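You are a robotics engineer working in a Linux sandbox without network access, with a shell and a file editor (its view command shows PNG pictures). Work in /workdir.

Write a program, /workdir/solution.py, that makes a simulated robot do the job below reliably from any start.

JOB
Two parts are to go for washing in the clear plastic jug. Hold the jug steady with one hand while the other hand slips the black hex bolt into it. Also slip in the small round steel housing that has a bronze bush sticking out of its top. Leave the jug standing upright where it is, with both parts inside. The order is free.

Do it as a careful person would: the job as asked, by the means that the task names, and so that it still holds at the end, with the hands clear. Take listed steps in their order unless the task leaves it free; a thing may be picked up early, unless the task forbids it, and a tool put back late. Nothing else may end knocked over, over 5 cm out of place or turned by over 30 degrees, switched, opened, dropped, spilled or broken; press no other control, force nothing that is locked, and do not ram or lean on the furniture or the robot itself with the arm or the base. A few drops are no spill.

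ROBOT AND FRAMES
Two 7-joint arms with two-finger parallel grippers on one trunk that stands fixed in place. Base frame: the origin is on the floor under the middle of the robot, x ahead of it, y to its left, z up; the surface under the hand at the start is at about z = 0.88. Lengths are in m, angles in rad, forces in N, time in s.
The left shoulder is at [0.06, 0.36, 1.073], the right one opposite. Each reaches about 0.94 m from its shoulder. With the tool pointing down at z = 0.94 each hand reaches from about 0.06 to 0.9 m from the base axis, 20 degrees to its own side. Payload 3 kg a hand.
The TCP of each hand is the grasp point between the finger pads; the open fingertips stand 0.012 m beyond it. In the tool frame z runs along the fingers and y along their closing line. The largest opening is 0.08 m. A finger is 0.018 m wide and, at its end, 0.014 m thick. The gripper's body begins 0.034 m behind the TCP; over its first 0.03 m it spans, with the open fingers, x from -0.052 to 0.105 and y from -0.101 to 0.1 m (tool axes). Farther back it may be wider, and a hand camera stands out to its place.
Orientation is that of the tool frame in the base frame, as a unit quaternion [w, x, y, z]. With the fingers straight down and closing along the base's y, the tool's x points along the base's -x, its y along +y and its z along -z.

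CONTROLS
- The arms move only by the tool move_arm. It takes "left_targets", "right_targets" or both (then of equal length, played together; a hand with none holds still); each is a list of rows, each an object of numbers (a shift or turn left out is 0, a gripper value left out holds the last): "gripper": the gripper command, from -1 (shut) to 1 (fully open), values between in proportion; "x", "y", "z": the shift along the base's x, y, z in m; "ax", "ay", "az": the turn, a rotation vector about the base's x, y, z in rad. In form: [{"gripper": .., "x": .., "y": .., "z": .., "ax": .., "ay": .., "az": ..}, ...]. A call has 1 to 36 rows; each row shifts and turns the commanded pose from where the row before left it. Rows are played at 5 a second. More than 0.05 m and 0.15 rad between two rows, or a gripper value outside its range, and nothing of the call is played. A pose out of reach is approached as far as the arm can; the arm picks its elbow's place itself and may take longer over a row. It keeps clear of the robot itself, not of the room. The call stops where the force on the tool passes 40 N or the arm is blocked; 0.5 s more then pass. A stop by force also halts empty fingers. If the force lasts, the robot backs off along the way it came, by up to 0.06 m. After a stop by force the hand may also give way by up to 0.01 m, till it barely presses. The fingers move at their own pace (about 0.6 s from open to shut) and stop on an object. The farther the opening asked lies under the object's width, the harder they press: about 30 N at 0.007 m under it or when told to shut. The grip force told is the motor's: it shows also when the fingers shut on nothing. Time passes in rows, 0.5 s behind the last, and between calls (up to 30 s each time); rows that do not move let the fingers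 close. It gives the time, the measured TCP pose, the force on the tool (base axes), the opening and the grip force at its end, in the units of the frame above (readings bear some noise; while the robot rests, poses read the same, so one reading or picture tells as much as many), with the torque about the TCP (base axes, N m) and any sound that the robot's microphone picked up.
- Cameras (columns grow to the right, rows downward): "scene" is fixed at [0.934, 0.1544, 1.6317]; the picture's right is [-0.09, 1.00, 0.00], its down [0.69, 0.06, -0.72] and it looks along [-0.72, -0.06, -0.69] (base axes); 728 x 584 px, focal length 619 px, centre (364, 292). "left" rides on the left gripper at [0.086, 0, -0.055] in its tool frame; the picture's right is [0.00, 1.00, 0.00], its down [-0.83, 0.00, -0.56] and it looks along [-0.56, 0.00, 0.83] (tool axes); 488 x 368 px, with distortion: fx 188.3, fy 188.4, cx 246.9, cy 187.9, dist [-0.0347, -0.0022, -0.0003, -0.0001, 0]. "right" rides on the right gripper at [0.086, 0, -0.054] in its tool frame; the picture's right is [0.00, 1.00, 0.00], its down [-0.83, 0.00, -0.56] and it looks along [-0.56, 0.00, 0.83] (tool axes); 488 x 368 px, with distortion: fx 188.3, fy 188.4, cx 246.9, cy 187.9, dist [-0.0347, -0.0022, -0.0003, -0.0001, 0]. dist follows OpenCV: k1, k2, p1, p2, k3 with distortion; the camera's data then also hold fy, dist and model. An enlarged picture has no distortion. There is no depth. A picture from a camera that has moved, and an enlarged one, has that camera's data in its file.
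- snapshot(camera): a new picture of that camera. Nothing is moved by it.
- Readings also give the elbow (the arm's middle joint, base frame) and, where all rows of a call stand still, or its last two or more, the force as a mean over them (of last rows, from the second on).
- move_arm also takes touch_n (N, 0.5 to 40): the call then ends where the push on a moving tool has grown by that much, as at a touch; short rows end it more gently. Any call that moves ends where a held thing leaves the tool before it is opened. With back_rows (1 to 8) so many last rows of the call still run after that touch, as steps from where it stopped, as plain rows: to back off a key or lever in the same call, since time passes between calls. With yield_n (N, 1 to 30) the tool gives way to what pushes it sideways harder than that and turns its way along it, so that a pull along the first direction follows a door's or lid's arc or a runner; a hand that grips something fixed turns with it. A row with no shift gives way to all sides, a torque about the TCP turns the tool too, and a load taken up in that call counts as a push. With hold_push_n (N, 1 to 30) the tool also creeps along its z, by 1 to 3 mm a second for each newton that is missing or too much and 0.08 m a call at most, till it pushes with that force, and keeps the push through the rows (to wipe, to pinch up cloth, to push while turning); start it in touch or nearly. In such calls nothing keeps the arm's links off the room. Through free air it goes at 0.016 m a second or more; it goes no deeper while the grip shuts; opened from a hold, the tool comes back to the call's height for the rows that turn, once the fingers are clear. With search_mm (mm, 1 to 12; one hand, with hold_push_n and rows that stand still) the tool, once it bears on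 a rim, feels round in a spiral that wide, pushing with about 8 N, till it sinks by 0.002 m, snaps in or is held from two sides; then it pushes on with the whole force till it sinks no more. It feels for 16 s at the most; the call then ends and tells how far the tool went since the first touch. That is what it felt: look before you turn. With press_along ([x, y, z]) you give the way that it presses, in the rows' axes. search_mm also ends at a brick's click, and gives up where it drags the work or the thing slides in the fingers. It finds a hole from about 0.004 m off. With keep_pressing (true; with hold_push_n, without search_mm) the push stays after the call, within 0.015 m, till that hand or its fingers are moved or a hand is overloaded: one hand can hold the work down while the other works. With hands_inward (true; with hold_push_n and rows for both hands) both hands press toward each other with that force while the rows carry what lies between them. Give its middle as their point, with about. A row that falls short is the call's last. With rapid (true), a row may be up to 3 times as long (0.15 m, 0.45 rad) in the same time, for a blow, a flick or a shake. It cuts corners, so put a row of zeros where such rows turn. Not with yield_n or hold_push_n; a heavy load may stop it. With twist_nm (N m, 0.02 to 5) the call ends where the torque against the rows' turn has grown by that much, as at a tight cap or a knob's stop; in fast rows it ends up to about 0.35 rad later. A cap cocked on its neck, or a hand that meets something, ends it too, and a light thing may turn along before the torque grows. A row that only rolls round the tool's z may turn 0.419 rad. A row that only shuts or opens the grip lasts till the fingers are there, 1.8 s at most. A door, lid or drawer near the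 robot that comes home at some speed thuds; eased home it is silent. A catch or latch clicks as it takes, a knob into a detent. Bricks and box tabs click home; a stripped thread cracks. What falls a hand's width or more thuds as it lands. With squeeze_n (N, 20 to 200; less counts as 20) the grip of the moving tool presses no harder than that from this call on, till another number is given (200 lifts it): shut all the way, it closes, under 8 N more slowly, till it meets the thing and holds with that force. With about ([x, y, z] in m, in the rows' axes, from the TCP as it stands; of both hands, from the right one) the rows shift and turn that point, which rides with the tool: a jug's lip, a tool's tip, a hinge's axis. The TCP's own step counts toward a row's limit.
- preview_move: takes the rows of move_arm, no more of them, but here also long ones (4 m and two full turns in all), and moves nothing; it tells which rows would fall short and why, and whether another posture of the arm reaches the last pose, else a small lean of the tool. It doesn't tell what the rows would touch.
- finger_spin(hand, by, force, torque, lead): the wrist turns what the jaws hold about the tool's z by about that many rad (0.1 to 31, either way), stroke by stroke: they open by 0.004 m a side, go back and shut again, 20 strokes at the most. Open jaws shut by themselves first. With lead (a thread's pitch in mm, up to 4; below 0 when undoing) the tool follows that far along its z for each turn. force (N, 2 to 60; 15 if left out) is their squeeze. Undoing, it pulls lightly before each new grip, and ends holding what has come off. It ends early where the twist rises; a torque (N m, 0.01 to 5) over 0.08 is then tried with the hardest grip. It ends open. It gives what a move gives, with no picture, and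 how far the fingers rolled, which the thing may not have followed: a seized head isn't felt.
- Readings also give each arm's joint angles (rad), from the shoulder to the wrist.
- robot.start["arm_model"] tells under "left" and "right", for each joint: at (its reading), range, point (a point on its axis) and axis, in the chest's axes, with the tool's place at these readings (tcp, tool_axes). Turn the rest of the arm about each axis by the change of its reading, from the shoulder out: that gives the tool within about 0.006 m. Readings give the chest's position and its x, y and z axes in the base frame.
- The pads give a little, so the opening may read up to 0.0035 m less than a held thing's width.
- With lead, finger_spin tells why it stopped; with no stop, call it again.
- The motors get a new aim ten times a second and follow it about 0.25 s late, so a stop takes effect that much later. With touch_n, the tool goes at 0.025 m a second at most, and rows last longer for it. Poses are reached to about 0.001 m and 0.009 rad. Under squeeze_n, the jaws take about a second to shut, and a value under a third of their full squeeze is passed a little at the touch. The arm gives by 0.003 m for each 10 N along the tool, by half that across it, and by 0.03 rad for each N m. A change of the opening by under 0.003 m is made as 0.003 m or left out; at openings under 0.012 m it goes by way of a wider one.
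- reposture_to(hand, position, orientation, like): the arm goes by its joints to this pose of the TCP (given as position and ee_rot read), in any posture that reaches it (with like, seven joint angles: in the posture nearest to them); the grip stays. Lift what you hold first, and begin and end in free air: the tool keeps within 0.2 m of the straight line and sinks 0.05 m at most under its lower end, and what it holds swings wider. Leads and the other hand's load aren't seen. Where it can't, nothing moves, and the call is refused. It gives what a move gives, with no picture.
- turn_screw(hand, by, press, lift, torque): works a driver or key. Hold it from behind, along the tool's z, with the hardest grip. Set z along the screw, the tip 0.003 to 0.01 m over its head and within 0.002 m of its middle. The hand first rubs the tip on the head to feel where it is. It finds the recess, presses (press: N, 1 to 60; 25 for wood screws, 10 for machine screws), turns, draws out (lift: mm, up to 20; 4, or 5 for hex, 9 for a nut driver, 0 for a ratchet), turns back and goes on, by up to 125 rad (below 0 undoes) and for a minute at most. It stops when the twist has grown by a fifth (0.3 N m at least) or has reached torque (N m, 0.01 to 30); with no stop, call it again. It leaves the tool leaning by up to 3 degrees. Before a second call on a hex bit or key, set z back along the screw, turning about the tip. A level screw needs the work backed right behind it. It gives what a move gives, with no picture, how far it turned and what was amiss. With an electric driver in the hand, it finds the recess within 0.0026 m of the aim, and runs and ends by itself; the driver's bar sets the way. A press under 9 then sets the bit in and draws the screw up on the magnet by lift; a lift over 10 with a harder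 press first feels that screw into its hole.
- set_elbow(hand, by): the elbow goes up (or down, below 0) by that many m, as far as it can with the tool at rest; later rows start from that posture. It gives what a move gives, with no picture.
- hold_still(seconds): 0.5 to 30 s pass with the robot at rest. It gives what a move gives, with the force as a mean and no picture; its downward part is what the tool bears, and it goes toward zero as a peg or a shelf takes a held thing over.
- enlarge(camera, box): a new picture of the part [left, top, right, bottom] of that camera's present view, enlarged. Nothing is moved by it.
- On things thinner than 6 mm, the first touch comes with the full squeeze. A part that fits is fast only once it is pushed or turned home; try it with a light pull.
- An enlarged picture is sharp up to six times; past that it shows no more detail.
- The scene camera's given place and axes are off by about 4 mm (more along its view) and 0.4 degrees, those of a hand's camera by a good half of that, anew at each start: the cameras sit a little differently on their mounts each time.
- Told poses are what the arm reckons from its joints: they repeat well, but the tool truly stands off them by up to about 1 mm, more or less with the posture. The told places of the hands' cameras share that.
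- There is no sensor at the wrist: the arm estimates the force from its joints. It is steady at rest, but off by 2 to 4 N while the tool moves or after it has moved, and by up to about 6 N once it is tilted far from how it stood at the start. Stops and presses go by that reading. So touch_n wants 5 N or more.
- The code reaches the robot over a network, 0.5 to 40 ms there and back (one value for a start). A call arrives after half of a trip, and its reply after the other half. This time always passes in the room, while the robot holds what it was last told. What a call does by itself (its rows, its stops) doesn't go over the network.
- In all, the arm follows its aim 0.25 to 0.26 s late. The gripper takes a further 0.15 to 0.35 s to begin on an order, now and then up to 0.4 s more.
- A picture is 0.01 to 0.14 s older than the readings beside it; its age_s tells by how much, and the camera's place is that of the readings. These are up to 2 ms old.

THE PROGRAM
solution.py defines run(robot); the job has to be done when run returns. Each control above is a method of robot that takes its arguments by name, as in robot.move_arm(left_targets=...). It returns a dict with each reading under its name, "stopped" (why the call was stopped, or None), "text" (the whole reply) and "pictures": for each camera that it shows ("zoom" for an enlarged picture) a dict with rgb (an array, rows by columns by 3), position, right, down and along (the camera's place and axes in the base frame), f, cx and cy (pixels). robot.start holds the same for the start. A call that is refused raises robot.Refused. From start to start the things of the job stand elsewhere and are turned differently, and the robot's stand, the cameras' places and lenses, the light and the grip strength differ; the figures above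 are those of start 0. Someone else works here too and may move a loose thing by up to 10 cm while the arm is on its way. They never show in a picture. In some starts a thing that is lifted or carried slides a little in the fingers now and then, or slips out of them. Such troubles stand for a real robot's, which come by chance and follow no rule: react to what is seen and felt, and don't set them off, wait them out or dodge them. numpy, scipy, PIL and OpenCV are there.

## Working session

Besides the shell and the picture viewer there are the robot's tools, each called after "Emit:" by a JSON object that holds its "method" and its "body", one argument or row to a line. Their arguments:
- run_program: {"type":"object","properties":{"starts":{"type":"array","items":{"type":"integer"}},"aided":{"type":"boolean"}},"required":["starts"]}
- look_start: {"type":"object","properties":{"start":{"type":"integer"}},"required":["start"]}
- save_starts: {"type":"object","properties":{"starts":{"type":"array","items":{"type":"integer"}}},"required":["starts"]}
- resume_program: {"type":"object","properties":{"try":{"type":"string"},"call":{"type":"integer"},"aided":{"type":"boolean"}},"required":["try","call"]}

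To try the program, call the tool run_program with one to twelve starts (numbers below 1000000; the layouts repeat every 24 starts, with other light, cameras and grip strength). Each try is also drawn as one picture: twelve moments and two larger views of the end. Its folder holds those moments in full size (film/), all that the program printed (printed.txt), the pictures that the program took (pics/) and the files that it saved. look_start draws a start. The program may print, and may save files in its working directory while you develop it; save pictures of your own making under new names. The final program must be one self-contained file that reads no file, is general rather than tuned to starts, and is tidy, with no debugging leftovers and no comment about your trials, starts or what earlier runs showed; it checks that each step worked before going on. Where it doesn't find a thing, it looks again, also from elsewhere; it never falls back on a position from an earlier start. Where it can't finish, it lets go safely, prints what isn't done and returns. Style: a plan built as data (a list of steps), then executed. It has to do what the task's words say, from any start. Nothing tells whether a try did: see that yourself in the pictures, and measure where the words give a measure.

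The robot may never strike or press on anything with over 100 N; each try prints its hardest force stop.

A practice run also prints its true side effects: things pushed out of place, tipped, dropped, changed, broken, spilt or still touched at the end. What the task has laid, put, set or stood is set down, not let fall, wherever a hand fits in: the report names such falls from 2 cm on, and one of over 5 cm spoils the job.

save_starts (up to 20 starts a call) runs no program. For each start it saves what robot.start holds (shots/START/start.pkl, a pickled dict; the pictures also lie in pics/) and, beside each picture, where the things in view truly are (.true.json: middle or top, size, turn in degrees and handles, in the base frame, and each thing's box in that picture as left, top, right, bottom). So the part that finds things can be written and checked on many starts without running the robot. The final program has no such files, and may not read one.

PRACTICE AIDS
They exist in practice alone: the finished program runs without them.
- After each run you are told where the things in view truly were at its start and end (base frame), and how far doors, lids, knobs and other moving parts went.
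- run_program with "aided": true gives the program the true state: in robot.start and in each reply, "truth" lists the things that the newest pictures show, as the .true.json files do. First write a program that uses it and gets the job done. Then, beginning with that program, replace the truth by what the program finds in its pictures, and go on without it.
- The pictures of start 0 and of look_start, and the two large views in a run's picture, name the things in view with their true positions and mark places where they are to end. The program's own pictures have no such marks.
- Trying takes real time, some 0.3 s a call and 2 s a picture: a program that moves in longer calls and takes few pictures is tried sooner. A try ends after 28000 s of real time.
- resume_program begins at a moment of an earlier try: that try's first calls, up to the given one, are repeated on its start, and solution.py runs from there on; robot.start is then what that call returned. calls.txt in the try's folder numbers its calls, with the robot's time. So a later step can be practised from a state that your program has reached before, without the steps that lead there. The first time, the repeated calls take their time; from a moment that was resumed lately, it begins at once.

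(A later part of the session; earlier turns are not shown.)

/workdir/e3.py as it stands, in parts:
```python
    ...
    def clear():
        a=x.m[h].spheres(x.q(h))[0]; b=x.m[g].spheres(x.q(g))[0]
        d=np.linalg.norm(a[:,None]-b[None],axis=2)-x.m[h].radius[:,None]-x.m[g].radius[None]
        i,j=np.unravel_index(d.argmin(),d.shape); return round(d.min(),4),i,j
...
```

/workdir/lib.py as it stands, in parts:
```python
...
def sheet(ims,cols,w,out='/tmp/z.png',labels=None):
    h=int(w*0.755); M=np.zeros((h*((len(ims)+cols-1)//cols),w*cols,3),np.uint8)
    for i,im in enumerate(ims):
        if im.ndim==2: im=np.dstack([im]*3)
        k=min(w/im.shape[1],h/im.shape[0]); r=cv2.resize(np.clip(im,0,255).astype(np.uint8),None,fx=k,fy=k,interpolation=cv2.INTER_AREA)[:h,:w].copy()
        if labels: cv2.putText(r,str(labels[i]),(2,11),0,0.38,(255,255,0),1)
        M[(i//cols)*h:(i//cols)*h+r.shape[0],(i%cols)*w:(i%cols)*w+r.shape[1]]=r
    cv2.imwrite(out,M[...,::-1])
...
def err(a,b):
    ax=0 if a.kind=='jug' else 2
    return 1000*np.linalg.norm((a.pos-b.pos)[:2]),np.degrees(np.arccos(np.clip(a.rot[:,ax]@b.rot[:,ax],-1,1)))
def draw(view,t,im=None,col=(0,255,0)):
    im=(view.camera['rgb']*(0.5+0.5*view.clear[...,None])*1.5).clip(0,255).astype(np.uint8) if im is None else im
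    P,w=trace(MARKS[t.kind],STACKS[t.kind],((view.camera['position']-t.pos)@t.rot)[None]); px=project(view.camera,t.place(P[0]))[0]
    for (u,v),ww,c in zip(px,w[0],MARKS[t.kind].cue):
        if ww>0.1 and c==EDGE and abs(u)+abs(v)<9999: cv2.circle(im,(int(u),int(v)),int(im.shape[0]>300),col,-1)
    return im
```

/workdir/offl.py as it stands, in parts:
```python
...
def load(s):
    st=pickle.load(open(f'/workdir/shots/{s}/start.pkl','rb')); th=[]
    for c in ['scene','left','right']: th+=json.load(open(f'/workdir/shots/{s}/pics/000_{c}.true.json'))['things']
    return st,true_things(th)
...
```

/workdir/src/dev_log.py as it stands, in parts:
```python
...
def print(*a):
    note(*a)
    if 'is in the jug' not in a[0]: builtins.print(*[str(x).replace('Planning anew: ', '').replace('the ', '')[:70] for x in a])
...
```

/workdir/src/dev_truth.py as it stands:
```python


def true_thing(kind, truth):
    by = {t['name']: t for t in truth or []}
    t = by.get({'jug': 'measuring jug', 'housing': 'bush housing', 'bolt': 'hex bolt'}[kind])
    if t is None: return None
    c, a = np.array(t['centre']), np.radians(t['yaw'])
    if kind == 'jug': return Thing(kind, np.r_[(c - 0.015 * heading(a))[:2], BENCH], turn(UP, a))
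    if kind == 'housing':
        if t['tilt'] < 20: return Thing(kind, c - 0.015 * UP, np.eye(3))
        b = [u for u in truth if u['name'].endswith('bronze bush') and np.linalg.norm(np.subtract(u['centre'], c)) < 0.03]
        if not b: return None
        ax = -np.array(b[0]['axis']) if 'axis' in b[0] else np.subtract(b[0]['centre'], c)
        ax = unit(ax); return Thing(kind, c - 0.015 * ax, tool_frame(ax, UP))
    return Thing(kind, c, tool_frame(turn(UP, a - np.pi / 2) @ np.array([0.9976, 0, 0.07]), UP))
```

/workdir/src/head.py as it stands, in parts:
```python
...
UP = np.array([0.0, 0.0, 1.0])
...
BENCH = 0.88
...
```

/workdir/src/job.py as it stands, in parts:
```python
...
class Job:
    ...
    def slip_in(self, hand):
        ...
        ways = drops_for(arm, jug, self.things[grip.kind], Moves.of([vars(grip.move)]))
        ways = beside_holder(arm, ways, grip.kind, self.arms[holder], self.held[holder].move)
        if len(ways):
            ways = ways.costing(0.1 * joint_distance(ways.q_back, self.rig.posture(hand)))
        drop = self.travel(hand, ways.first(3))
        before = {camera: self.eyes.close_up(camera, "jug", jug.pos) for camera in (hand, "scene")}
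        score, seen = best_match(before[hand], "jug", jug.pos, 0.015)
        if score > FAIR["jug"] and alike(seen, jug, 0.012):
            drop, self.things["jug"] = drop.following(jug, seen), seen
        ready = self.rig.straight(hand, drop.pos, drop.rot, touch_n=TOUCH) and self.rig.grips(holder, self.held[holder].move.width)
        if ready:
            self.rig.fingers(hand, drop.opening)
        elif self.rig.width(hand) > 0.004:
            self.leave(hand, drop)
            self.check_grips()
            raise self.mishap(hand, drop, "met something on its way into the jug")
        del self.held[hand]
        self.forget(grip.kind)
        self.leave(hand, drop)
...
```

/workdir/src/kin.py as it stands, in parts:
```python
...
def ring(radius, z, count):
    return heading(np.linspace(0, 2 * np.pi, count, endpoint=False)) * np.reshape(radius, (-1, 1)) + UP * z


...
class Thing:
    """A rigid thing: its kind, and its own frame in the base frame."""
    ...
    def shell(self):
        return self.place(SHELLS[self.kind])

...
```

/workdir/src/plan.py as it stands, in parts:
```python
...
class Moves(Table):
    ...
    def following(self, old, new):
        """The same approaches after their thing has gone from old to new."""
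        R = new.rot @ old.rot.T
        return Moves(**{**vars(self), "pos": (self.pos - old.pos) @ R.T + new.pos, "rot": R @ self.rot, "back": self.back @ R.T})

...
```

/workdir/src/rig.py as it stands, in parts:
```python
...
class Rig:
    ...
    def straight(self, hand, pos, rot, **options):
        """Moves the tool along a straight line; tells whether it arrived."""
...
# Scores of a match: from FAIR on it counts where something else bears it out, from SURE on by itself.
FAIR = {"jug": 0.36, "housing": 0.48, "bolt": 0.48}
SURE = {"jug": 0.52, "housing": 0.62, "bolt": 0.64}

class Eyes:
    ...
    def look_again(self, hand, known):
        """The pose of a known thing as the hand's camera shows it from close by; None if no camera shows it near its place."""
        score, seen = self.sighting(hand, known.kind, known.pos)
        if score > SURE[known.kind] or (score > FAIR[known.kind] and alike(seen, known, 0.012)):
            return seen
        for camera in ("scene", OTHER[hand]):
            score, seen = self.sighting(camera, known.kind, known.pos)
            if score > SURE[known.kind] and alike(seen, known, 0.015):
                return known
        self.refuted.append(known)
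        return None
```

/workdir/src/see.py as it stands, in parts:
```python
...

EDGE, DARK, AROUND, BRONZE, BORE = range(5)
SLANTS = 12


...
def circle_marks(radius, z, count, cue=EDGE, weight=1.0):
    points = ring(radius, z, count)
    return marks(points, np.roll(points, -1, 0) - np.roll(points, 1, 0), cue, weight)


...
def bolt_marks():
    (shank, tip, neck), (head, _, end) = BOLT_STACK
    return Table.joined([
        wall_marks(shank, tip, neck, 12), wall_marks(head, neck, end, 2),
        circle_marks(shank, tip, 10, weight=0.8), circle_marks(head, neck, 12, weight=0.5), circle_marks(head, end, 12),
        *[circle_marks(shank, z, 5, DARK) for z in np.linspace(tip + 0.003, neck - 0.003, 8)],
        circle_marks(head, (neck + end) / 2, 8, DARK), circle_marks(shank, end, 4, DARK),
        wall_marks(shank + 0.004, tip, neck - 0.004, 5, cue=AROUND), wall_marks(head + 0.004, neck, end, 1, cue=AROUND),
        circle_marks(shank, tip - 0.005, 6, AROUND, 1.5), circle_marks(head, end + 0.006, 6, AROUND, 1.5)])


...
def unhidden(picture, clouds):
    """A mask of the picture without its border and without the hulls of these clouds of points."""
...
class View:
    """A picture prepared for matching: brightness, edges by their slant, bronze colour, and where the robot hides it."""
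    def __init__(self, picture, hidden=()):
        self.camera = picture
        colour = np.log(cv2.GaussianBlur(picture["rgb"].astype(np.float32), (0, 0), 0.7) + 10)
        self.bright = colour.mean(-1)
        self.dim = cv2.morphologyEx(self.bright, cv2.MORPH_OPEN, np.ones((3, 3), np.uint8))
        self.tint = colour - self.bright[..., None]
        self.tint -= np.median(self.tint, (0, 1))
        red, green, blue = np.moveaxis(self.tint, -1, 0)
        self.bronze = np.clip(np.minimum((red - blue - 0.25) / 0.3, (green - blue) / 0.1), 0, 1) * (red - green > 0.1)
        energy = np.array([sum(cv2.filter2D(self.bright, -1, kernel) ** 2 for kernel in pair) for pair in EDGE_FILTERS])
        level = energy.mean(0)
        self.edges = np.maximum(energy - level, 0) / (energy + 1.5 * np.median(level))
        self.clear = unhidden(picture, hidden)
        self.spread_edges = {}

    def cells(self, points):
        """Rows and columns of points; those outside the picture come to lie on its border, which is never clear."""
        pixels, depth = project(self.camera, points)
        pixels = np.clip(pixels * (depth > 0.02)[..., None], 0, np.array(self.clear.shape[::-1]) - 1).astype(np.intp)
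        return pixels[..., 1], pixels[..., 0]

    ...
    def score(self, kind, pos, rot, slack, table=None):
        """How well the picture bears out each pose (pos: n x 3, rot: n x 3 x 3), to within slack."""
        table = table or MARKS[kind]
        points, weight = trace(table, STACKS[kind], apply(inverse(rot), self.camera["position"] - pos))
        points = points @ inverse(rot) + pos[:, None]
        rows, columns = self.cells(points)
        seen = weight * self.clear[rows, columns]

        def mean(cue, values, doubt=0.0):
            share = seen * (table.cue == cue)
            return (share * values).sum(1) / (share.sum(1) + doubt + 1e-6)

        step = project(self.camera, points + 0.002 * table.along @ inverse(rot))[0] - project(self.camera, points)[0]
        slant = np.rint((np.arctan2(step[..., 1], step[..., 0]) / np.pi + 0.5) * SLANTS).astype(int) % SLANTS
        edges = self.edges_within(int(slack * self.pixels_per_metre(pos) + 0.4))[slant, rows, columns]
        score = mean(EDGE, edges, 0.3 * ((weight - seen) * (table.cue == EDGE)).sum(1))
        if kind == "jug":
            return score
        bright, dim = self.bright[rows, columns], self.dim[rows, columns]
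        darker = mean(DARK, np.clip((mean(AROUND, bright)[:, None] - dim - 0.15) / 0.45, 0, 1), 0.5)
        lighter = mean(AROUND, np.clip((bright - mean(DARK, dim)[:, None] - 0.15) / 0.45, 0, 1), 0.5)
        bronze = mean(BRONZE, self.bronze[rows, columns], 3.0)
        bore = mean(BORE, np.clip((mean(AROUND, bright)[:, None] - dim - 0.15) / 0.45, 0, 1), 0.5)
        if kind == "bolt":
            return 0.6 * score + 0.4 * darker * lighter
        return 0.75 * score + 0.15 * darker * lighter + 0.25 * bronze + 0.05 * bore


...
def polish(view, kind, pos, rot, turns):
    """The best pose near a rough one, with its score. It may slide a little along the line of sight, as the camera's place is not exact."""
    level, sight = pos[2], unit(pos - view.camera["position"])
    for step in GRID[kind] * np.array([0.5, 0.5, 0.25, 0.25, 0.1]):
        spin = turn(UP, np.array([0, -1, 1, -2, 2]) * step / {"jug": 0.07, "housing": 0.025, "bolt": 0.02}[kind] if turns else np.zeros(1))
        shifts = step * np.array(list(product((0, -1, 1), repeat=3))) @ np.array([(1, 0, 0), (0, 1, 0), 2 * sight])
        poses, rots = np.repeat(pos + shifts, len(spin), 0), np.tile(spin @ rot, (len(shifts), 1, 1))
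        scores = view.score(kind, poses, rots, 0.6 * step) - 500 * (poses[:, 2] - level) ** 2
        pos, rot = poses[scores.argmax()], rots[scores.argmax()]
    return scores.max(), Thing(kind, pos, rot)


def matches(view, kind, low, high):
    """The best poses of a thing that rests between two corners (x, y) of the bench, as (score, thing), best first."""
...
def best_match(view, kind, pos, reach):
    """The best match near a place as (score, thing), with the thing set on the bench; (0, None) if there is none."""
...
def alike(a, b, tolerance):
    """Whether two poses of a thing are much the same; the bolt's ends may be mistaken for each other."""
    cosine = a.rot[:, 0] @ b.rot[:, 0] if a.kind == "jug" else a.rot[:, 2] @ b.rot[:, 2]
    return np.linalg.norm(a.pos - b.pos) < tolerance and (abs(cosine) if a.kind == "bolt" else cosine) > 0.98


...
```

```bash
cd /workdir; export OMP_NUM_THREADS=1 OPENBLAS_NUM_THREADS=1; cat > tbolt2.py <<'E'
exec(open('/workdir/lib.py').read())
D=pickle.load(open('/tmp/bolts.pkl','rb'))
T=[];F=[];t0=time.time()
for d in D:
    v=View(d['p']); v.clear=d['mask']
    t=d['t'] and Thing('bolt',*d['t'])
    if d['h']: v.clear=v.clear*unhidden(d['p'],[Thing('housing',*d['h']).shell()])
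    if t and np.linalg.norm(t.pos-d['c'])<0.03 and v.clear[v.cells(t.shell())].mean()>0.8:
        s,b=best_match(v,'bolt',d['c'],0.035)
        if b is None: print('none',d['name'],d['n']); continue
        e=(b.pos-t.pos); T.append((s,1000*e@t.rot[:,2],1000*np.linalg.norm(np.cross(e,t.rot[:,2])),err(b,t)[1],d['name'],d['n'],d['cam'],np.linalg.norm(d['p']['position']-t.pos),draw(v,b)))
    for s,b in matches(v,'bolt',d['c'][:2]-0.1,d['c'][:2]+0.1)[:3]:
        if not t or np.linalg.norm(b.pos-t.pos)>0.035: F.append((s,d['name'],d['n'],d['cam'],draw(v,b) if s>0.4 else None)); break
print(len(T),len(F),time.time()-t0)
for near in (0,1):
    S=[t for t in T if (t[7]<0.3)==near]
    a=np.array([t[:4] for t in S])
    print('near' if near else 'far',len(S),'score',np.percentile(a[:,0],[0,5,25,50,90]).round(2),'along',np.percentile(abs(a[:,1]),[50,90,100]).round(1),'across',np.percentile(a[:,2],[50,90,100]).round(1),'flipped',(a[:,3]>90).sum(),'ang',np.percentile(np.minimum(a[:,3],180-a[:,3]),[50,90,100]).round(1))
F.sort(key=lambda f:-f[0]); T.sort(key=lambda t:t[0])
print('false',[round(f[0],2) for f in F[:16]])
sheet([t[-1] for t in T[:10]]+[f[-1] for f in F[:10] if f[-1] is not None],5,330,labels=[f"T {t[0]:.2f} {t[4]} {t[5]}" for t in T[:10]]+[f"F {f[0]:.2f} {f[1]} {f[2]}" for f in F[:10]])
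E
python3 tbolt2.py
```

```text
125 217 326.7273771762848
far 92 score [0.47 0.56 0.63 0.67 0.7 ] along [ 2.5  8.4 15.3] across [ 3.4  5.7 11.9] flipped 3 ang [ 1.   3.3 10.4]
near 33 score [0.51 0.53 0.59 0.62 0.72] along [1.2 3.4 4.2] across [1.8 3.1 3.9] flipped 0 ang [0.7 2.1 3. ]
false [np.float64(0.63), np.float64(0.63), np.float64(0.61), np.float64(0.58), np.float64(0.57), np.float64(0.57), np.float64(0.57), np.float64(0.56), np.float64(0.56), np.float64(0.56), np.float64(0.55), np.float64(0.54), np.float64(0.54), np.float64(0.54), np.float64(0.54), np.float64(0.54)]
```

View /tmp/z.png

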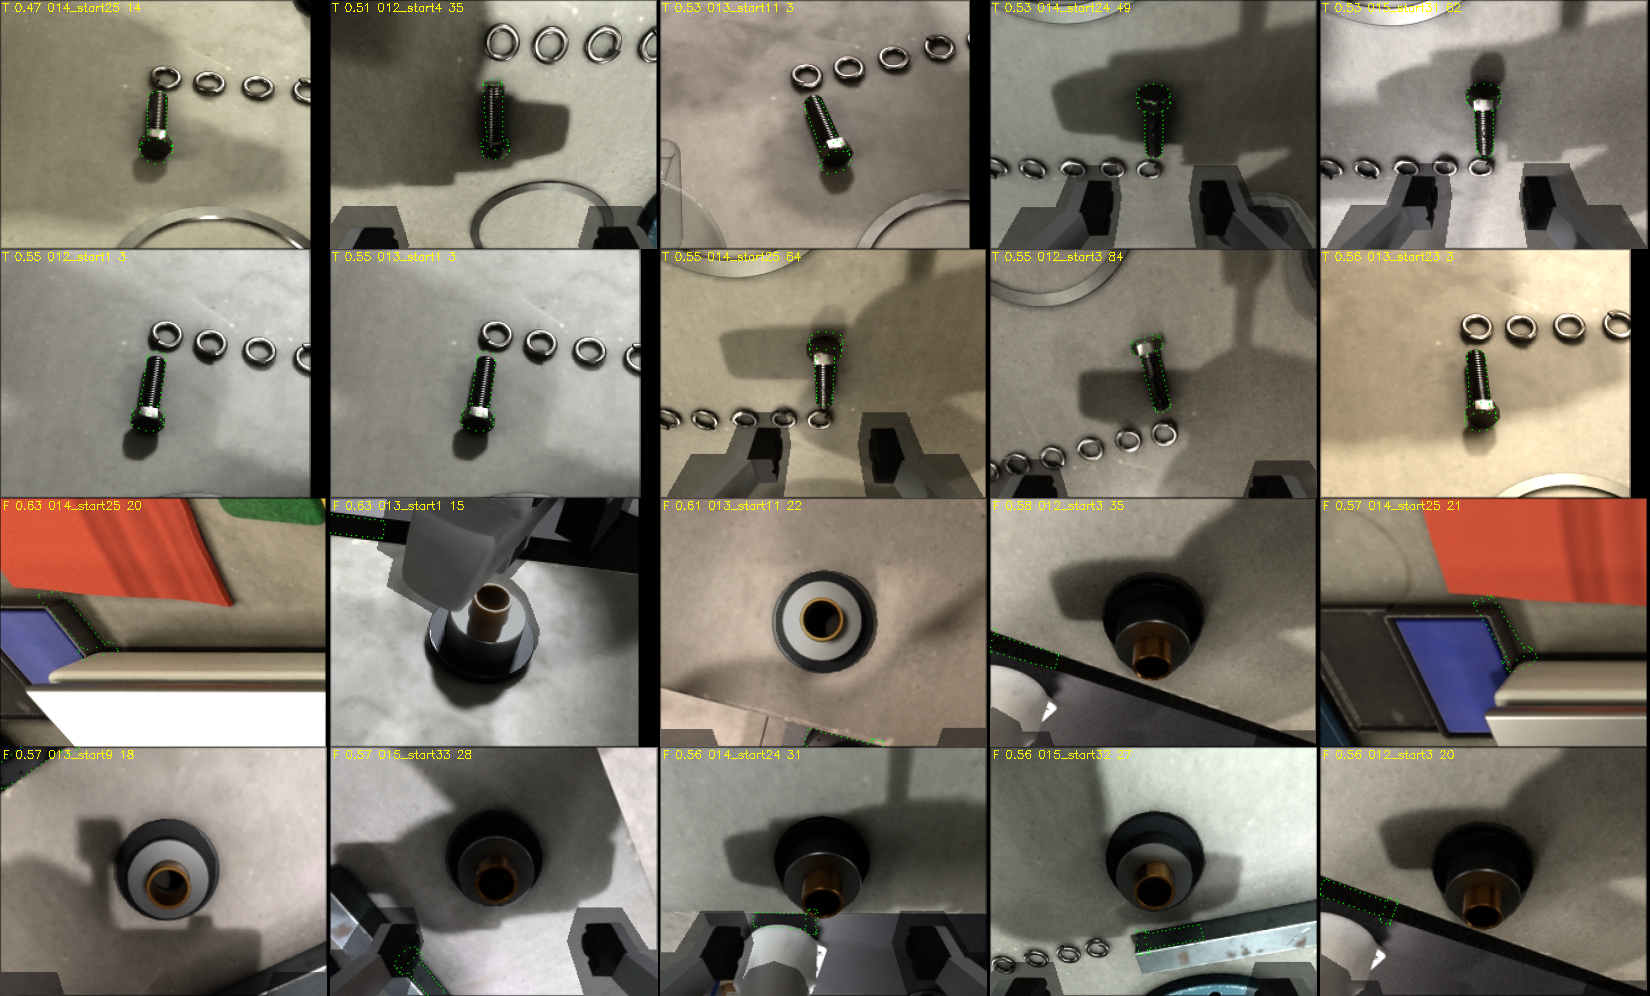

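```bash
cd /workdir; export OMP_NUM_THREADS=1 OPENBLAS_NUM_THREADS=1; cp -r src /tmp/src_v1; python3 - <<'E'
import re
s=open('src/see.py').read()
s=s.replace("EDGE, DARK, AROUND, BRONZE, BORE = range(5)","EDGE, DARK, AROUND, BRONZE, BORE, PAST_TIP, PAST_HEAD = range(7)")
s=s.replace("""        circle_marks(shank, tip - 0.005, 6, AROUND, 1.5), circle_marks(head, end + 0.006, 6, AROUND, 1.5)])""",
"""        *[circle_marks(0.002, z, 3, cue) for cue, z in (
            (PAST_TIP, tip - 0.006), (PAST_TIP, tip - 0.011), (PAST_HEAD, end + 0.009), (PAST_HEAD, end + 0.016))]])""")
s=s.replace("""        darker = mean(DARK, np.clip((mean(AROUND, bright)[:, None] - dim - 0.15) / 0.45, 0, 1), 0.5)
        lighter = mean(AROUND, np.clip((bright - mean(DARK, dim)[:, None] - 0.15) / 0.45, 0, 1), 0.5)
        bronze = mean(BRONZE, self.bronze[rows, columns], 3.0)
        bore = mean(BORE, np.clip((mean(AROUND, bright)[:, None] - dim - 0.15) / 0.45, 0, 1), 0.5)
        if kind == "bolt":
            return 0.6 * score + 0.4 * darker * lighter
        return 0.75 * score + 0.15 * darker * lighter + 0.25 * bronze + 0.05 * bore
""","""        dark = np.clip((mean(AROUND, bright)[:, None] - dim - 0.15) / 0.45, 0, 1)
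        light = np.clip((bright - mean(DARK, dim)[:, None] - 0.15) / 0.45, 0, 1)
        contrast = mean(DARK, dark, 0.5) * mean(AROUND, light, 0.5)
        if kind == "bolt":
            ends = np.minimum(mean(PAST_TIP, light, 0.3), mean(PAST_HEAD, light, 0.3))
            if FEAT is not None: FEAT[:] = [score, mean(DARK, dark, 0.5), mean(AROUND, light, 0.5), mean(PAST_TIP, light, 0.3), mean(PAST_HEAD, light, 0.3), seen.sum(1) / weight.sum(1), mean(AROUND, bright) - mean(DARK, dim)]
            return 0.6 * score + 0.25 * contrast + 0.15 * ends
        return 0.75 * score + 0.15 * contrast + 0.25 * mean(BRONZE, self.bronze[rows, columns], 3.0) + 0.05 * mean(BORE, dark, 0.5)
""")
s=s.replace("SLANTS = 12","SLANTS = 12\nFEAT = None")
open('src/see.py','w').write(s)
E
cat > tbolt2.py <<'E'
exec(open('/workdir/lib.py').read())
from multiprocessing import Pool
D=pickle.load(open('/tmp/bolts.pkl','rb'))
def feats(v,b):
    global FEAT
    FEAT=[]; v.score('bolt',b.pos[None],b.rot[None],0.0003); f=np.array(FEAT).ravel(); FEAT=None; return f
def one(i):
    d=D[i]; T=[];F=[]
    v=View(d['p']); v.clear=d['mask']
    t=d['t'] and Thing('bolt',*d['t'])
    if d['h']: v.clear=v.clear*unhidden(d['p'],[Thing('housing',*d['h']).shell()])
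    if t and np.linalg.norm(t.pos-d['c'])<0.03 and v.clear[v.cells(t.shell())].mean()>0.8:
        s,b=matches(v,'bolt',d['c'][:2]-0.035,d['c'][:2]+0.035)[0]
        f=feats(v,b); im=draw(v,b); b.pos[2]=t.pos[2]
        e=(b.pos-t.pos); T.append((s,1000*e@t.rot[:,2],1000*np.linalg.norm(np.cross(e,t.rot[:,2])),err(b,t)[1],d['name'],d['n'],d['cam'],np.linalg.norm(d['p']['position']-t.pos),f,im))
    else:
      for s,b in matches(v,'bolt',d['c'][:2]-0.1,d['c'][:2]+0.1)[:3]:
        if not t or np.linalg.norm(b.pos-t.pos)>0.035: F.append((s,d['name'],d['n'],d['cam'],feats(v,b),draw(v,b) if s>0.35 else None)); break
    return T,F
t0=time.time()
R=Pool(2).map(one,range(len(D)),4); T=sum((r[0] for r in R),[]); F=sum((r[1] for r in R),[])
print(len(T),len(F),time.time()-t0)
for near in (0,1):
    S=[t for t in T if (t[7]<0.3)==near]
    a=np.array([t[:4] for t in S])
    print('near' if near else 'far',len(S),'score',np.percentile(a[:,0],[0,5,25,50,90]).round(2),'along',np.percentile(abs(a[:,1]),[50,90,100]).round(1),'across',np.percentile(a[:,2],[50,90,100]).round(1),'flipped',(a[:,3]>90).sum(),'ang',np.percentile(np.minimum(a[:,3],180-a[:,3]),[50,90,100]).round(1))
F.sort(key=lambda f:-f[0]); T.sort(key=lambda t:t[0])
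print('false',np.array([f[0] for f in F[:16]]).round(2))
np.set_printoptions(precision=2,suppress=True)
print('true feats',np.percentile([t[-2] for t in T],[0,5,25,50],axis=0)); print('false feats',np.array([f[-2] for f in F[:14]]))
pickle.dump(([t[-2] for t in T],[f[-2] for f in F]),open('/tmp/feat.pkl','wb'))
sheet([t[-1] for t in T[:5]]+[f[-1] for f in F[:10] if f[-1] is not None],5,330,labels=[f"T {t[0]:.2f} {t[4]} {t[5]}" for t in T[:5]]+[f"F {f[0]:.2f} {f[1]} {f[2]}" for f in F[:10]])
E
python3 tbolt2.py
```

```text
125 180 113.08933568000793
far 92 score [0.53 0.58 0.67 0.67 0.7 ] along [ 2.5  9.6 15.1] across [ 3.   5.3 11.2] flipped 5 ang [1.  3.5 9. ]
near 33 score [0.47 0.52 0.6  0.63 0.71] along [ 1.6  3.8 25.2] across [1.5 3.4 4.3] flipped 2 ang [1.  2.1 9.3]
false [0.61 0.6  0.56 0.55 0.55 0.54 0.53 0.53 0.53 0.53 0.53 0.52 0.52 0.51
 0.51 0.51]
true feats [[0.38 0.67 0.42 0.31 0.25 1.   0.43]
 [0.44 0.78 0.81 0.66 0.77 1.   0.71]
 [0.52 0.86 0.95 0.93 0.93 1.   0.83]
 [0.53 0.91 0.95 0.93 0.93 1.   0.97]]
false feats [[0.51 0.83 0.82 0.93 0.93 1.   0.66]
 [0.42 0.89 0.96 0.93 0.93 0.92 1.06]
 [0.56 0.96 0.94 0.   0.   0.7  1.23]
 [0.54 0.96 0.93 0.   0.   0.78 1.25]
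 [0.38 0.94 0.79 0.88 0.91 1.   0.92]
 [0.4  0.74 0.85 0.93 0.93 1.   0.59]
 [0.32 0.89 0.91 0.93 0.93 0.62 0.87]
 [0.35 0.78 0.96 0.93 0.93 1.   1.3 ]
 [0.34 0.83 0.92 0.93 0.92 0.76 1.11]
 [0.32 0.88 0.91 0.93 0.93 0.62 0.86]
 [0.35 0.75 0.96 0.93 0.93 1.   1.32]
 [0.42 0.95 0.96 0.28 0.93 1.   1.19]
 [0.41 0.96 0.89 0.38 0.58 0.97 1.  ]
 [0.46 0.84 0.48 0.93 0.93 1.   0.6 ]]
```

View /tmp/z.png

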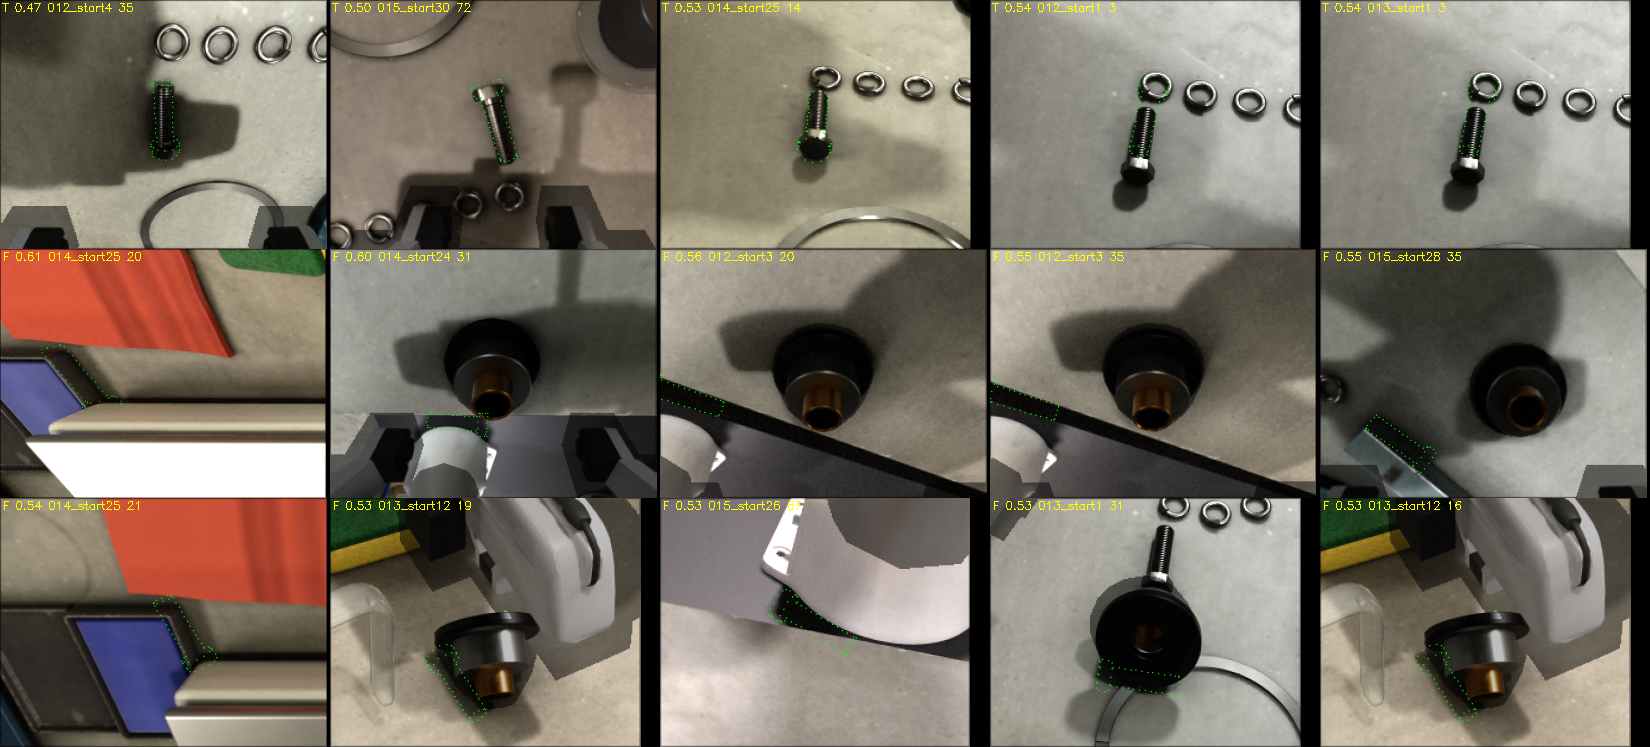

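```bash
cd /workdir; export OMP_NUM_THREADS=1 OPENBLAS_NUM_THREADS=1; cp /tmp/src_v1/see.py src/see.py; python3 - <<'E'
s=open('src/see.py').read()
s=s.replace("""        darker = mean(DARK, np.clip((mean(AROUND, bright)[:, None] - dim - 0.15) / 0.45, 0, 1), 0.5)
        lighter = mean(AROUND, np.clip((bright - mean(DARK, dim)[:, None] - 0.15) / 0.45, 0, 1), 0.5)
        bronze = mean(BRONZE, self.bronze[rows, columns], 3.0)
        bore = mean(BORE, np.clip((mean(AROUND, bright)[:, None] - dim - 0.15) / 0.45, 0, 1), 0.5)
        if kind == "bolt":
            return 0.6 * score + 0.4 * darker * lighter
        return 0.75 * score + 0.15 * darker * lighter + 0.25 * bronze + 0.05 * bore
""","""        dark = np.clip((mean(AROUND, bright)[:, None] - dim - 0.15) / 0.45, 0, 1)
        light = np.clip((bright - mean(DARK, dim)[:, None] - 0.15) / 0.45, 0, 1)
        contrast = mean(DARK, dark, 0.5) * mean(AROUND, light, 0.5)
        if kind == "bolt":
            if FEAT is not None:
                tint = np.linalg.norm(self.tint[rows, columns], axis=-1); tube = (table.radius[:, 0] > 0)
                sides = [mean(EDGE, edges * tube * (table.side[:, 0] == k)) for k in (1, -1)]
                lum = [mean(AROUND, bright * tube * (table.side[:, 0] == k)) / mean(AROUND, 1.0 * tube * (table.side[:, 0] == k)) for k in (1, -1)]
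                far = self.cells((np.vstack([ring(0.022, 0, 16)[:, [2, 1, 0]] * (1, 1, 1.8)]) @ rot[0].T + pos[0]) * (1 - UP) + UP * BENCH)
                det = cv2.GaussianBlur(np.abs(self.bright - cv2.GaussianBlur(self.bright, (0, 0), 2)), (0, 0), 2)[far]
                FEAT[:] = [score, contrast, seen.sum(1) / weight.sum(1), mean(AROUND, tint), np.minimum(*sides), mean(EDGE, edges * ~tube), np.abs(lum[0] - lum[1]), mean(DARK, dim) - np.median(self.bright), mean(DARK, bright - dim), [np.median(det)], [np.mean(np.abs(self.bright[far] - np.median(self.bright)))], [np.mean(np.linalg.norm(self.tint[far], axis=-1))]]
            return 0.6 * score + 0.4 * contrast
        return 0.75 * score + 0.15 * contrast + 0.25 * mean(BRONZE, self.bronze[rows, columns], 3.0) + 0.05 * mean(BORE, dark, 0.5)
""")
s=s.replace("SLANTS = 12","SLANTS = 12\nFEAT = None")
open('src/see.py','w').write(s)
E
sed -i 's/np.set_printoptions(precision=2,suppress=True)/np.set_printoptions(precision=3,suppress=True,linewidth=200)/; s/\[0,5,25,50\],axis=0/[0,5,50,95,100],axis=0/; s/F\[:14\]/F[:24]/' tbolt2.py; python3 tbolt2.py
```

```text
125 178 114.06746411323547
far 92 score [0.47 0.56 0.63 0.67 0.7 ] along [ 2.5  8.4 15.3] across [ 3.3  5.6 11.9] flipped 3 ang [ 1.   3.3 10.4]
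near 33 score [0.51 0.53 0.59 0.62 0.72] along [1.2 3.4 4.3] across [1.6 3.1 3.9] flipped 0 ang [0.7 2.1 3. ]
false [0.63 0.63 0.61 0.58 0.57 0.57 0.57 0.56 0.56 0.56 0.55 0.54 0.54 0.54
 0.54 0.53]
true feats [[ 0.4    0.537  1.     0.005  0.087  0.03   0.    -1.658  0.001  0.007  0.062  0.005]
 [ 0.438  0.676  1.     0.007  0.121  0.091  0.031 -1.49   0.004  0.007  0.081  0.005]
 [ 0.523  0.852  1.     0.014  0.179  0.152  0.137 -1.272  0.019  0.011  0.217  0.014]
 [ 0.577  0.936  1.     0.027  0.219  0.193  0.351 -1.033  0.053  0.018  0.375  0.022]
 [ 0.601  0.952  1.     0.032  0.229  0.216  0.486 -0.656  0.086  0.04   0.806  0.038]]
false feats [[ 0.478  0.854  1.     0.294  0.184  0.062  0.15  -1.104  0.014  0.014  0.29   0.203]
 [ 0.448  0.896  0.441  0.031  0.282  0.     0.278 -2.059  0.005  0.162  0.867  0.03 ]
 [ 0.453  0.855  0.489  0.043  0.     0.061    nan -1.094  0.013  0.025  0.372  0.039]
 [ 0.542  0.651  0.764  0.038  0.297 -0.008  1.233 -1.455  0.009  0.033  0.776  0.023]
 [ 0.403  0.827  1.     0.313  0.14   0.088  0.029 -0.949  0.014  0.02   0.263  0.287]
 [ 0.385  0.849  0.423  0.017  0.057  0.02     nan -0.981  0.011  0.008  0.594  0.043]
 [ 0.355  0.895  0.435  0.04   0.148  0.034  0.407 -0.54   0.001  0.026  0.692  0.039]
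 [ 0.393  0.825  0.876  0.044  0.12   0.051  0.268 -0.726  0.001  0.054  0.617  0.082]
 [ 0.431  0.751  1.     0.051  0.198 -0.012  0.586 -1.22   0.006  0.084  0.589  0.057]
 [ 0.418  0.77   0.908  0.049  0.213 -0.016  1.159 -1.428  0.013  0.063  0.81   0.033]
 [ 0.387  0.795  0.756  0.064  0.188 -0.001  0.414 -1.765  0.024  0.104  1.153  0.109]
 [ 0.305  0.905  0.563  0.011 -0.014  0.091    nan -1.173  0.001  0.018  0.527  0.065]
 [ 0.373  0.798  0.367  0.042  0.     0.096    nan -1.686  0.005  0.039  0.51   0.041]
 [ 0.364  0.798  0.367  0.042  0.     0.092    nan -1.689  0.007  0.039  0.512  0.045]
 [ 0.321  0.856  0.672  0.021  0.126  0.016  0.429 -0.985  0.     0.019  0.333  0.03 ]
 [ 0.337  0.828  0.769  0.013  0.041  0.14     nan -1.698  0.007  0.017  0.673  0.029]
 [ 0.325  0.834  0.928  0.316  0.097  0.066  0.235 -1.371  0.003  0.056  0.583  0.214]
 [ 0.38   0.769  1.     0.055  0.174  0.024  0.859 -1.055  0.014  0.023  0.321  0.052]
 [ 0.492  0.572  0.631  0.06   0.271 -0.017  0.218 -0.718  0.019  0.013  0.315  0.044]
 [ 0.374  0.739  0.626  0.071  0.081  0.069  0.201 -0.708  0.002  0.037  0.389  0.043]
 [ 0.311  0.829  0.56   0.02   0.11   0.038  0.287 -0.916  0.004  0.017  0.388  0.03 ]
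 [ 0.457  0.608  1.     0.024  0.19   0.076  2.042 -1.487  0.018  0.029  0.639  0.024]
 [ 0.365  0.742  0.889  0.039  0.165  0.018  0.402 -1.641  0.004  0.051  0.703  0.029]
 [ 0.413  0.679  1.     0.053  0.176  0.028  1.085 -1.274  0.013  0.05   0.928  0.067]]<string>:1000: RuntimeWarning: invalid value encountered in divide
<string>:1000: RuntimeWarning: invalid value encountered in divide
```

```bash
cd /workdir; export OMP_NUM_THREADS=1 OPENBLAS_NUM_THREADS=1; cp /tmp/src_v1/see.py src/see.py; python3 - <<'E'
s=open('src/see.py').read()
s=s.replace("""        darker = mean(DARK, np.clip((mean(AROUND, bright)[:, None] - dim - 0.15) / 0.45, 0, 1), 0.5)
        lighter = mean(AROUND, np.clip((bright - mean(DARK, dim)[:, None] - 0.15) / 0.45, 0, 1), 0.5)
        bronze = mean(BRONZE, self.bronze[rows, columns], 3.0)
        bore = mean(BORE, np.clip((mean(AROUND, bright)[:, None] - dim - 0.15) / 0.45, 0, 1), 0.5)
        if kind == "bolt":
            return 0.6 * score + 0.4 * darker * lighter
        return 0.75 * score + 0.15 * darker * lighter + 0.25 * bronze + 0.05 * bore
""","""        dark = np.clip((mean(AROUND, bright)[:, None] - dim - 0.15) / 0.45, 0, 1)
        light = np.clip((bright - mean(DARK, dim)[:, None] - 0.15) / 0.45, 0, 1)
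        contrast = mean(DARK, dark, 0.5) * mean(AROUND, light, 0.5)
        if kind == "housing":
            return 0.75 * score + 0.15 * contrast + 0.25 * mean(BRONZE, self.bronze[rows, columns], 3.0) + 0.05 * mean(BORE, dark, 0.5)
        uneven = sum(mean(AROUND, np.abs(values - mean(AROUND, values)[:, None])) for values in (bright, 6 * self.warmth[rows, columns]))
        return 0.6 * score + 0.4 * contrast * np.clip(1.4 - 1.3 * uneven, 0.3, 1) * seen.sum(1) / weight.sum(1)
""")
s=s.replace("        self.bronze = np.clip(np.minimum((red - blue - 0.25)","        self.warmth = red - blue\n        self.bronze = np.clip(np.minimum((self.warmth - 0.25)")
s=s.replace("circle_marks(shank, tip, 10, weight=0.8), circle_marks(head, neck, 12, weight=0.5), circle_marks(head, end, 12),","circle_marks(shank, tip, 10, weight=1.4), circle_marks(head, neck, 12), circle_marks(head, end, 12, weight=1.4),")
open('src/see.py','w').write(s)
E
sed -i "s/FEAT=\[\]; v.score.*/return 0/; /true feats/d" tbolt2.py; python3 tbolt2.py
```

```text
125 180 120.56823015213013
far 92 score [0.39 0.46 0.61 0.64 0.67] along [ 2.5  8.8 20.2] across [ 3.3  5.1 11.2] flipped 7 ang [ 1.   5.7 11. ]
near 33 score [0.36 0.45 0.5  0.59 0.69] along [ 1.3  4.3 21. ] across [1.3 2.8 3.9] flipped 1 ang [1.  2.4 8.2]
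false [0.48 0.48 0.47 0.46 0.44 0.42 0.41 0.41 0.4  0.39 0.38 0.38 0.38 0.37
 0.37 0.37]
```

View /tmp/z.png

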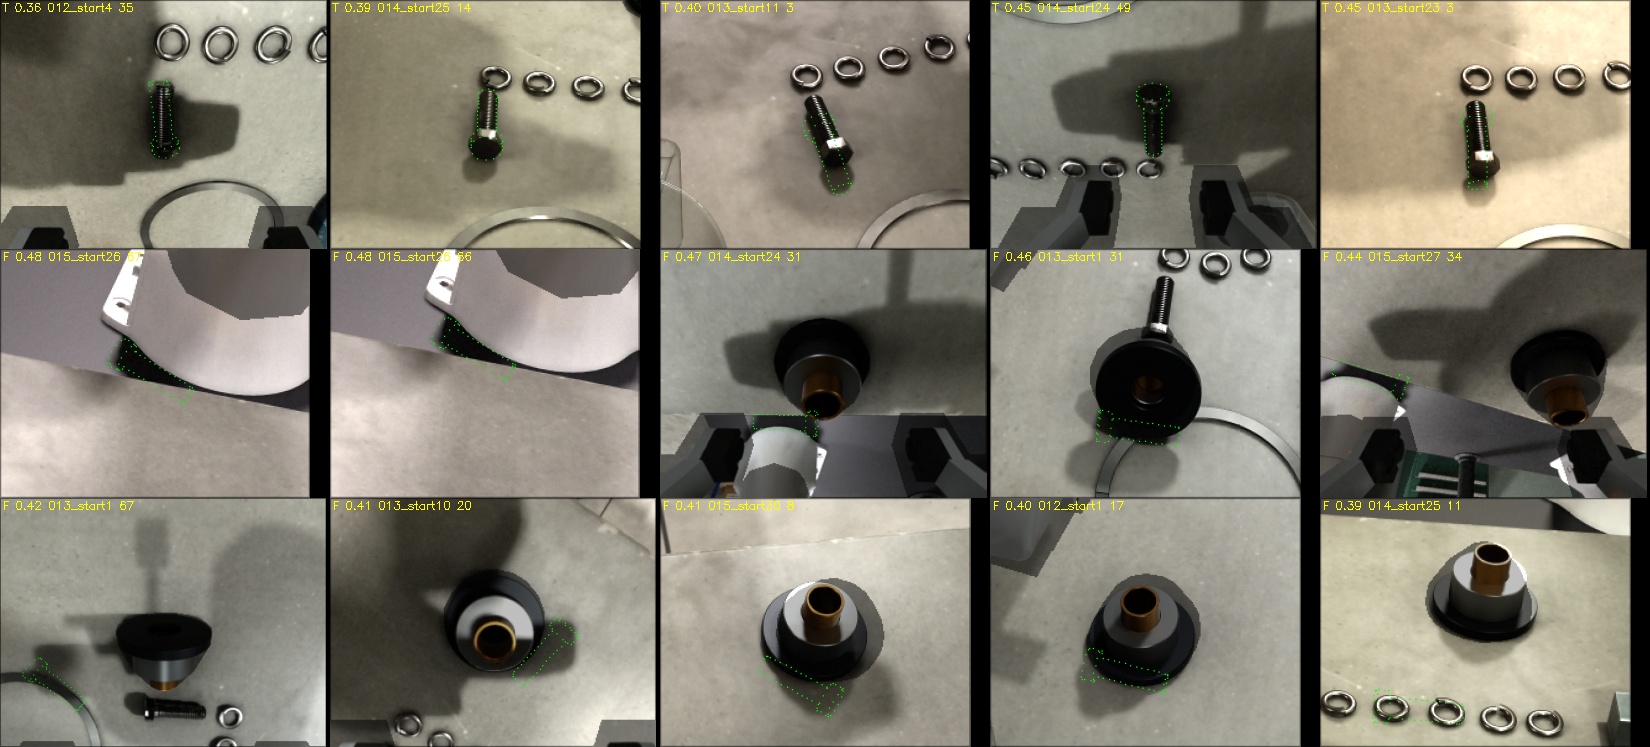

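```bash
cd /workdir; export OMP_NUM_THREADS=1 OPENBLAS_NUM_THREADS=1; cp /tmp/src_v1/see.py src/see.py; python3 - <<'E'
s=open('src/see.py').read()
s=s.replace("""        darker = mean(DARK, np.clip((mean(AROUND, bright)[:, None] - dim - 0.15) / 0.45, 0, 1), 0.5)
        lighter = mean(AROUND, np.clip((bright - mean(DARK, dim)[:, None] - 0.15) / 0.45, 0, 1), 0.5)
        bronze = mean(BRONZE, self.bronze[rows, columns], 3.0)
        bore = mean(BORE, np.clip((mean(AROUND, bright)[:, None] - dim - 0.15) / 0.45, 0, 1), 0.5)
        if kind == "bolt":
            return 0.6 * score + 0.4 * darker * lighter
        return 0.75 * score + 0.15 * darker * lighter + 0.25 * bronze + 0.05 * bore
""","""        dark = np.clip((mean(AROUND, bright)[:, None] - dim - 0.15) / 0.45, 0, 1)
        light = np.clip((bright - mean(DARK, dim)[:, None] - 0.15) / 0.45, 0, 1)
        contrast = mean(DARK, dark, 0.5) * mean(AROUND, light, 0.5)
        if kind == "bolt":
            return 0.6 * score + 0.4 * contrast
        return 0.75 * score + 0.15 * contrast + 0.25 * mean(BRONZE, self.bronze[rows, columns], 3.0) + 0.05 * mean(BORE, dark, 0.5)

    def crowding(self, place):
        \"\"\"The share of the bench around a place that is hidden or looks unlike the rest of it.\"\"\"
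        cells = self.cells(place * (1 - UP) + np.vstack([ring(radius, BENCH, 24) for radius in (0.03, 0.04)]))
        bright, tint = self.bright[cells], self.tint[cells]
        even = (np.abs(bright - np.median(bright)) < 0.75) & (np.linalg.norm(tint - np.median(tint, 0), axis=1) < 0.06)
        return 1 - np.mean(even * self.clear[cells])
""")
open('src/see.py','w').write(s)
E
sed -i "s/^    return 0$/    return v.crowding(b.pos)/" tbolt2.py; cat >> tbolt2.py <<'E'
print('true crowd',np.percentile([t[-2] for t in T],[50,75,90,95,100]).round(2)); print('false',[(round(float(f[0]),2),round(float(f[-2]),2)) for f in F[:50]])
print('true low',[(round(float(f[0]),2),round(float(f[-2]),2)) for f in T if f[-2]>0.15])
E
python3 tbolt2.py
```

```text
125 178 116.15214133262634
far 92 score [0.47 0.56 0.63 0.67 0.7 ] along [ 2.5  8.4 15.3] across [ 3.3  5.6 11.9] flipped 3 ang [ 1.   3.3 10.4]
near 33 score [0.51 0.53 0.59 0.62 0.72] along [1.2 3.4 4.3] across [1.6 3.1 3.9] flipped 0 ang [0.7 2.1 3. ]
false [0.63 0.63 0.61 0.58 0.57 0.57 0.57 0.56 0.56 0.56 0.55 0.54 0.54 0.54
 0.54 0.53]
true crowd [0.04 0.06 0.08 0.1  0.27]
false [(0.63, 0.56), (0.63, 0.69), (0.61, 0.54), (0.58, 0.56), (0.57, 1.0), (0.57, 0.58), (0.57, 0.56), (0.56, 0.65), (0.56, 0.5), (0.56, 0.5), (0.55, 0.71), (0.54, 0.44), (0.54, 0.54), (0.54, 0.54), (0.54, 0.42), (0.53, 0.33), (0.53, 1.0), (0.53, 0.38), (0.52, 0.65), (0.52, 0.9), (0.52, 0.46), (0.52, 0.52), (0.52, 0.38), (0.52, 0.5), (0.51, 0.38), (0.51, 0.38), (0.51, 0.44), (0.51, 0.23), (0.5, 0.46), (0.5, 0.65), (0.5, 0.54), (0.5, 0.46), (0.5, 0.4), (0.5, 0.4), (0.49, 0.38), (0.49, 0.38), (0.49, 0.4), (0.49, 0.46), (0.48, 0.42), (0.48, 0.42), (0.48, 0.69), (0.48, 0.35), (0.48, 0.5), (0.47, 0.65), (0.47, 0.44), (0.47, 0.5), (0.47, 0.71), (0.47, 0.4), (0.47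, 0.92), (0.47, 1.0)]
true low [(0.51, 0.27)]
```

```bash
cd /workdir; export OMP_NUM_THREADS=1 OPENBLAS_NUM_THREADS=1; python3 - <<'E'
s=open('src/see.py').read()
s=s.replace("""    return scores.max(), Thing(kind, pos, rot)
""","""    doubt = 0.3 * np.clip(view.crowding(pos) - 0.1, 0, 0.5) if kind == "bolt" else 0
    return scores.max() - doubt, Thing(kind, pos, rot)
""")
s=s.replace('''    """The best pose near a rough one, with its score. It may slide a little along the line of sight, as the camera's place is not exact."""''',
'''    """The best pose near a rough one, with its score.

    It may slide a little along the line of sight, as the camera's place is not exact.
    A dark strip counts less as a bolt where it does not lie on bare bench.
    """''')
open('src/see.py','w').write(s)
s=open('src/rig.py').read()
s=s.replace('"housing": 0.48, "bolt": 0.48}','"housing": 0.48, "bolt": 0.44}').replace('"housing": 0.62, "bolt": 0.64}','"housing": 0.62, "bolt": 0.57}')
s=s.replace("alike(seen, known, 0.012)):","alike(seen, known, 0.015)):")
open('src/rig.py','w').write(s)
s=open('src/job.py').read()
s=s.replace("""            drop, self.things["jug"] = drop.following(jug, seen), seen
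""","""            drop, self.things["jug"] = drop.following(jug, seen), seen
            self.rig.straight(hand, drop.pos + drop.back, drop.rot)
""")
open('src/job.py','w').write(s)
E
cat tstart.py; grep -h "is not where\|does not see" -B6 runs/01[2-5]*/log.txt | grep "truth\|Planning\|pick\|hold" | cut -c1-130 | head -50
```

```text
exec(open('/workdir/lib.py').read())
from offl import load
LOW,HIGH=np.array([0.3,-0.55]),np.array([0.95,0.55])
for s in map(int,sys.argv[1:]):
    st,T=load(s); V=start_views(st); o=f'{s:2d}'; t0=time.time()
    for kind in ('housing','bolt'):
        o+=' |'; H=[]
        for c,v in V.items():
            m=matches(v,kind,LOW,HIGH,count=4); d=[np.linalg.norm((u.pos-T[kind].pos)[:2]) for _,u in m]; H.append(m)
            g=max([sc for (sc,_),x in zip(m,d) if x<0.022],default=0); b=max([sc for (sc,_),x in zip(m,d) if x>0.035],default=0)
            o+=f" {100*g:2.0f}/{100*b:2.0f}{' ' if g>b else '*'}"
        P=np.array([u.pos for m in H for _,u in m])
        sup=sum(np.max([(sc-0.3)*(np.linalg.norm(P-u.pos,axis=1)<0.025) for sc,u in m]+[np.zeros(len(P))],0) for m in H)
        L=leaders(P,sup,0.035,6); r=[k for k,i in enumerate(L) if np.linalg.norm((P[i]-T[kind].pos)[:2])<0.025]
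        o+=f" r{r[0] if r else '-'} {sup[L[0]]:.2f} {sup[L[1]]:.2f}"
    print(o,f'{time.time()-t0:.0f}s',flush=True)
[91s c50] pick right pos[0.563 0.044 0.894] z[ 0.  0. -1.] w0.012 c0.3
Planning anew: the right hand does not see the bolt in its place.
      truth bush housing [0.443, 0.214, 0.895] -173.0 0 after move_arm
      truth bush housing [0.446, 0.203, 0.895] -173.0 0 after enlarge
Planning anew: the left hand does not see the housing in its place.
[54s c26] pick left pos[0.534 0.296 0.905] z[-0.18 -0.18 -0.97] w0.049 c0.3
      truth bush housing [0.525, 0.332, 0.895] -161.0 0 after move_arm
      truth bush housing [0.525, 0.335, 0.895] -161.0 0 after enlarge
Planning anew: the housing is not where it was.
     ['pick', 'slip_in', 'pick', 'slip_in'] 6.6s cpu
[60s c32] pick left pos[0.524 0.335 0.905] z[-0.18 -0.18 -0.97] w0.049 c0.3
      truth bush housing [0.519, 0.363, 0.895] -162.0 0 after reposture_to
Planning anew: the housing is not where it was.
```

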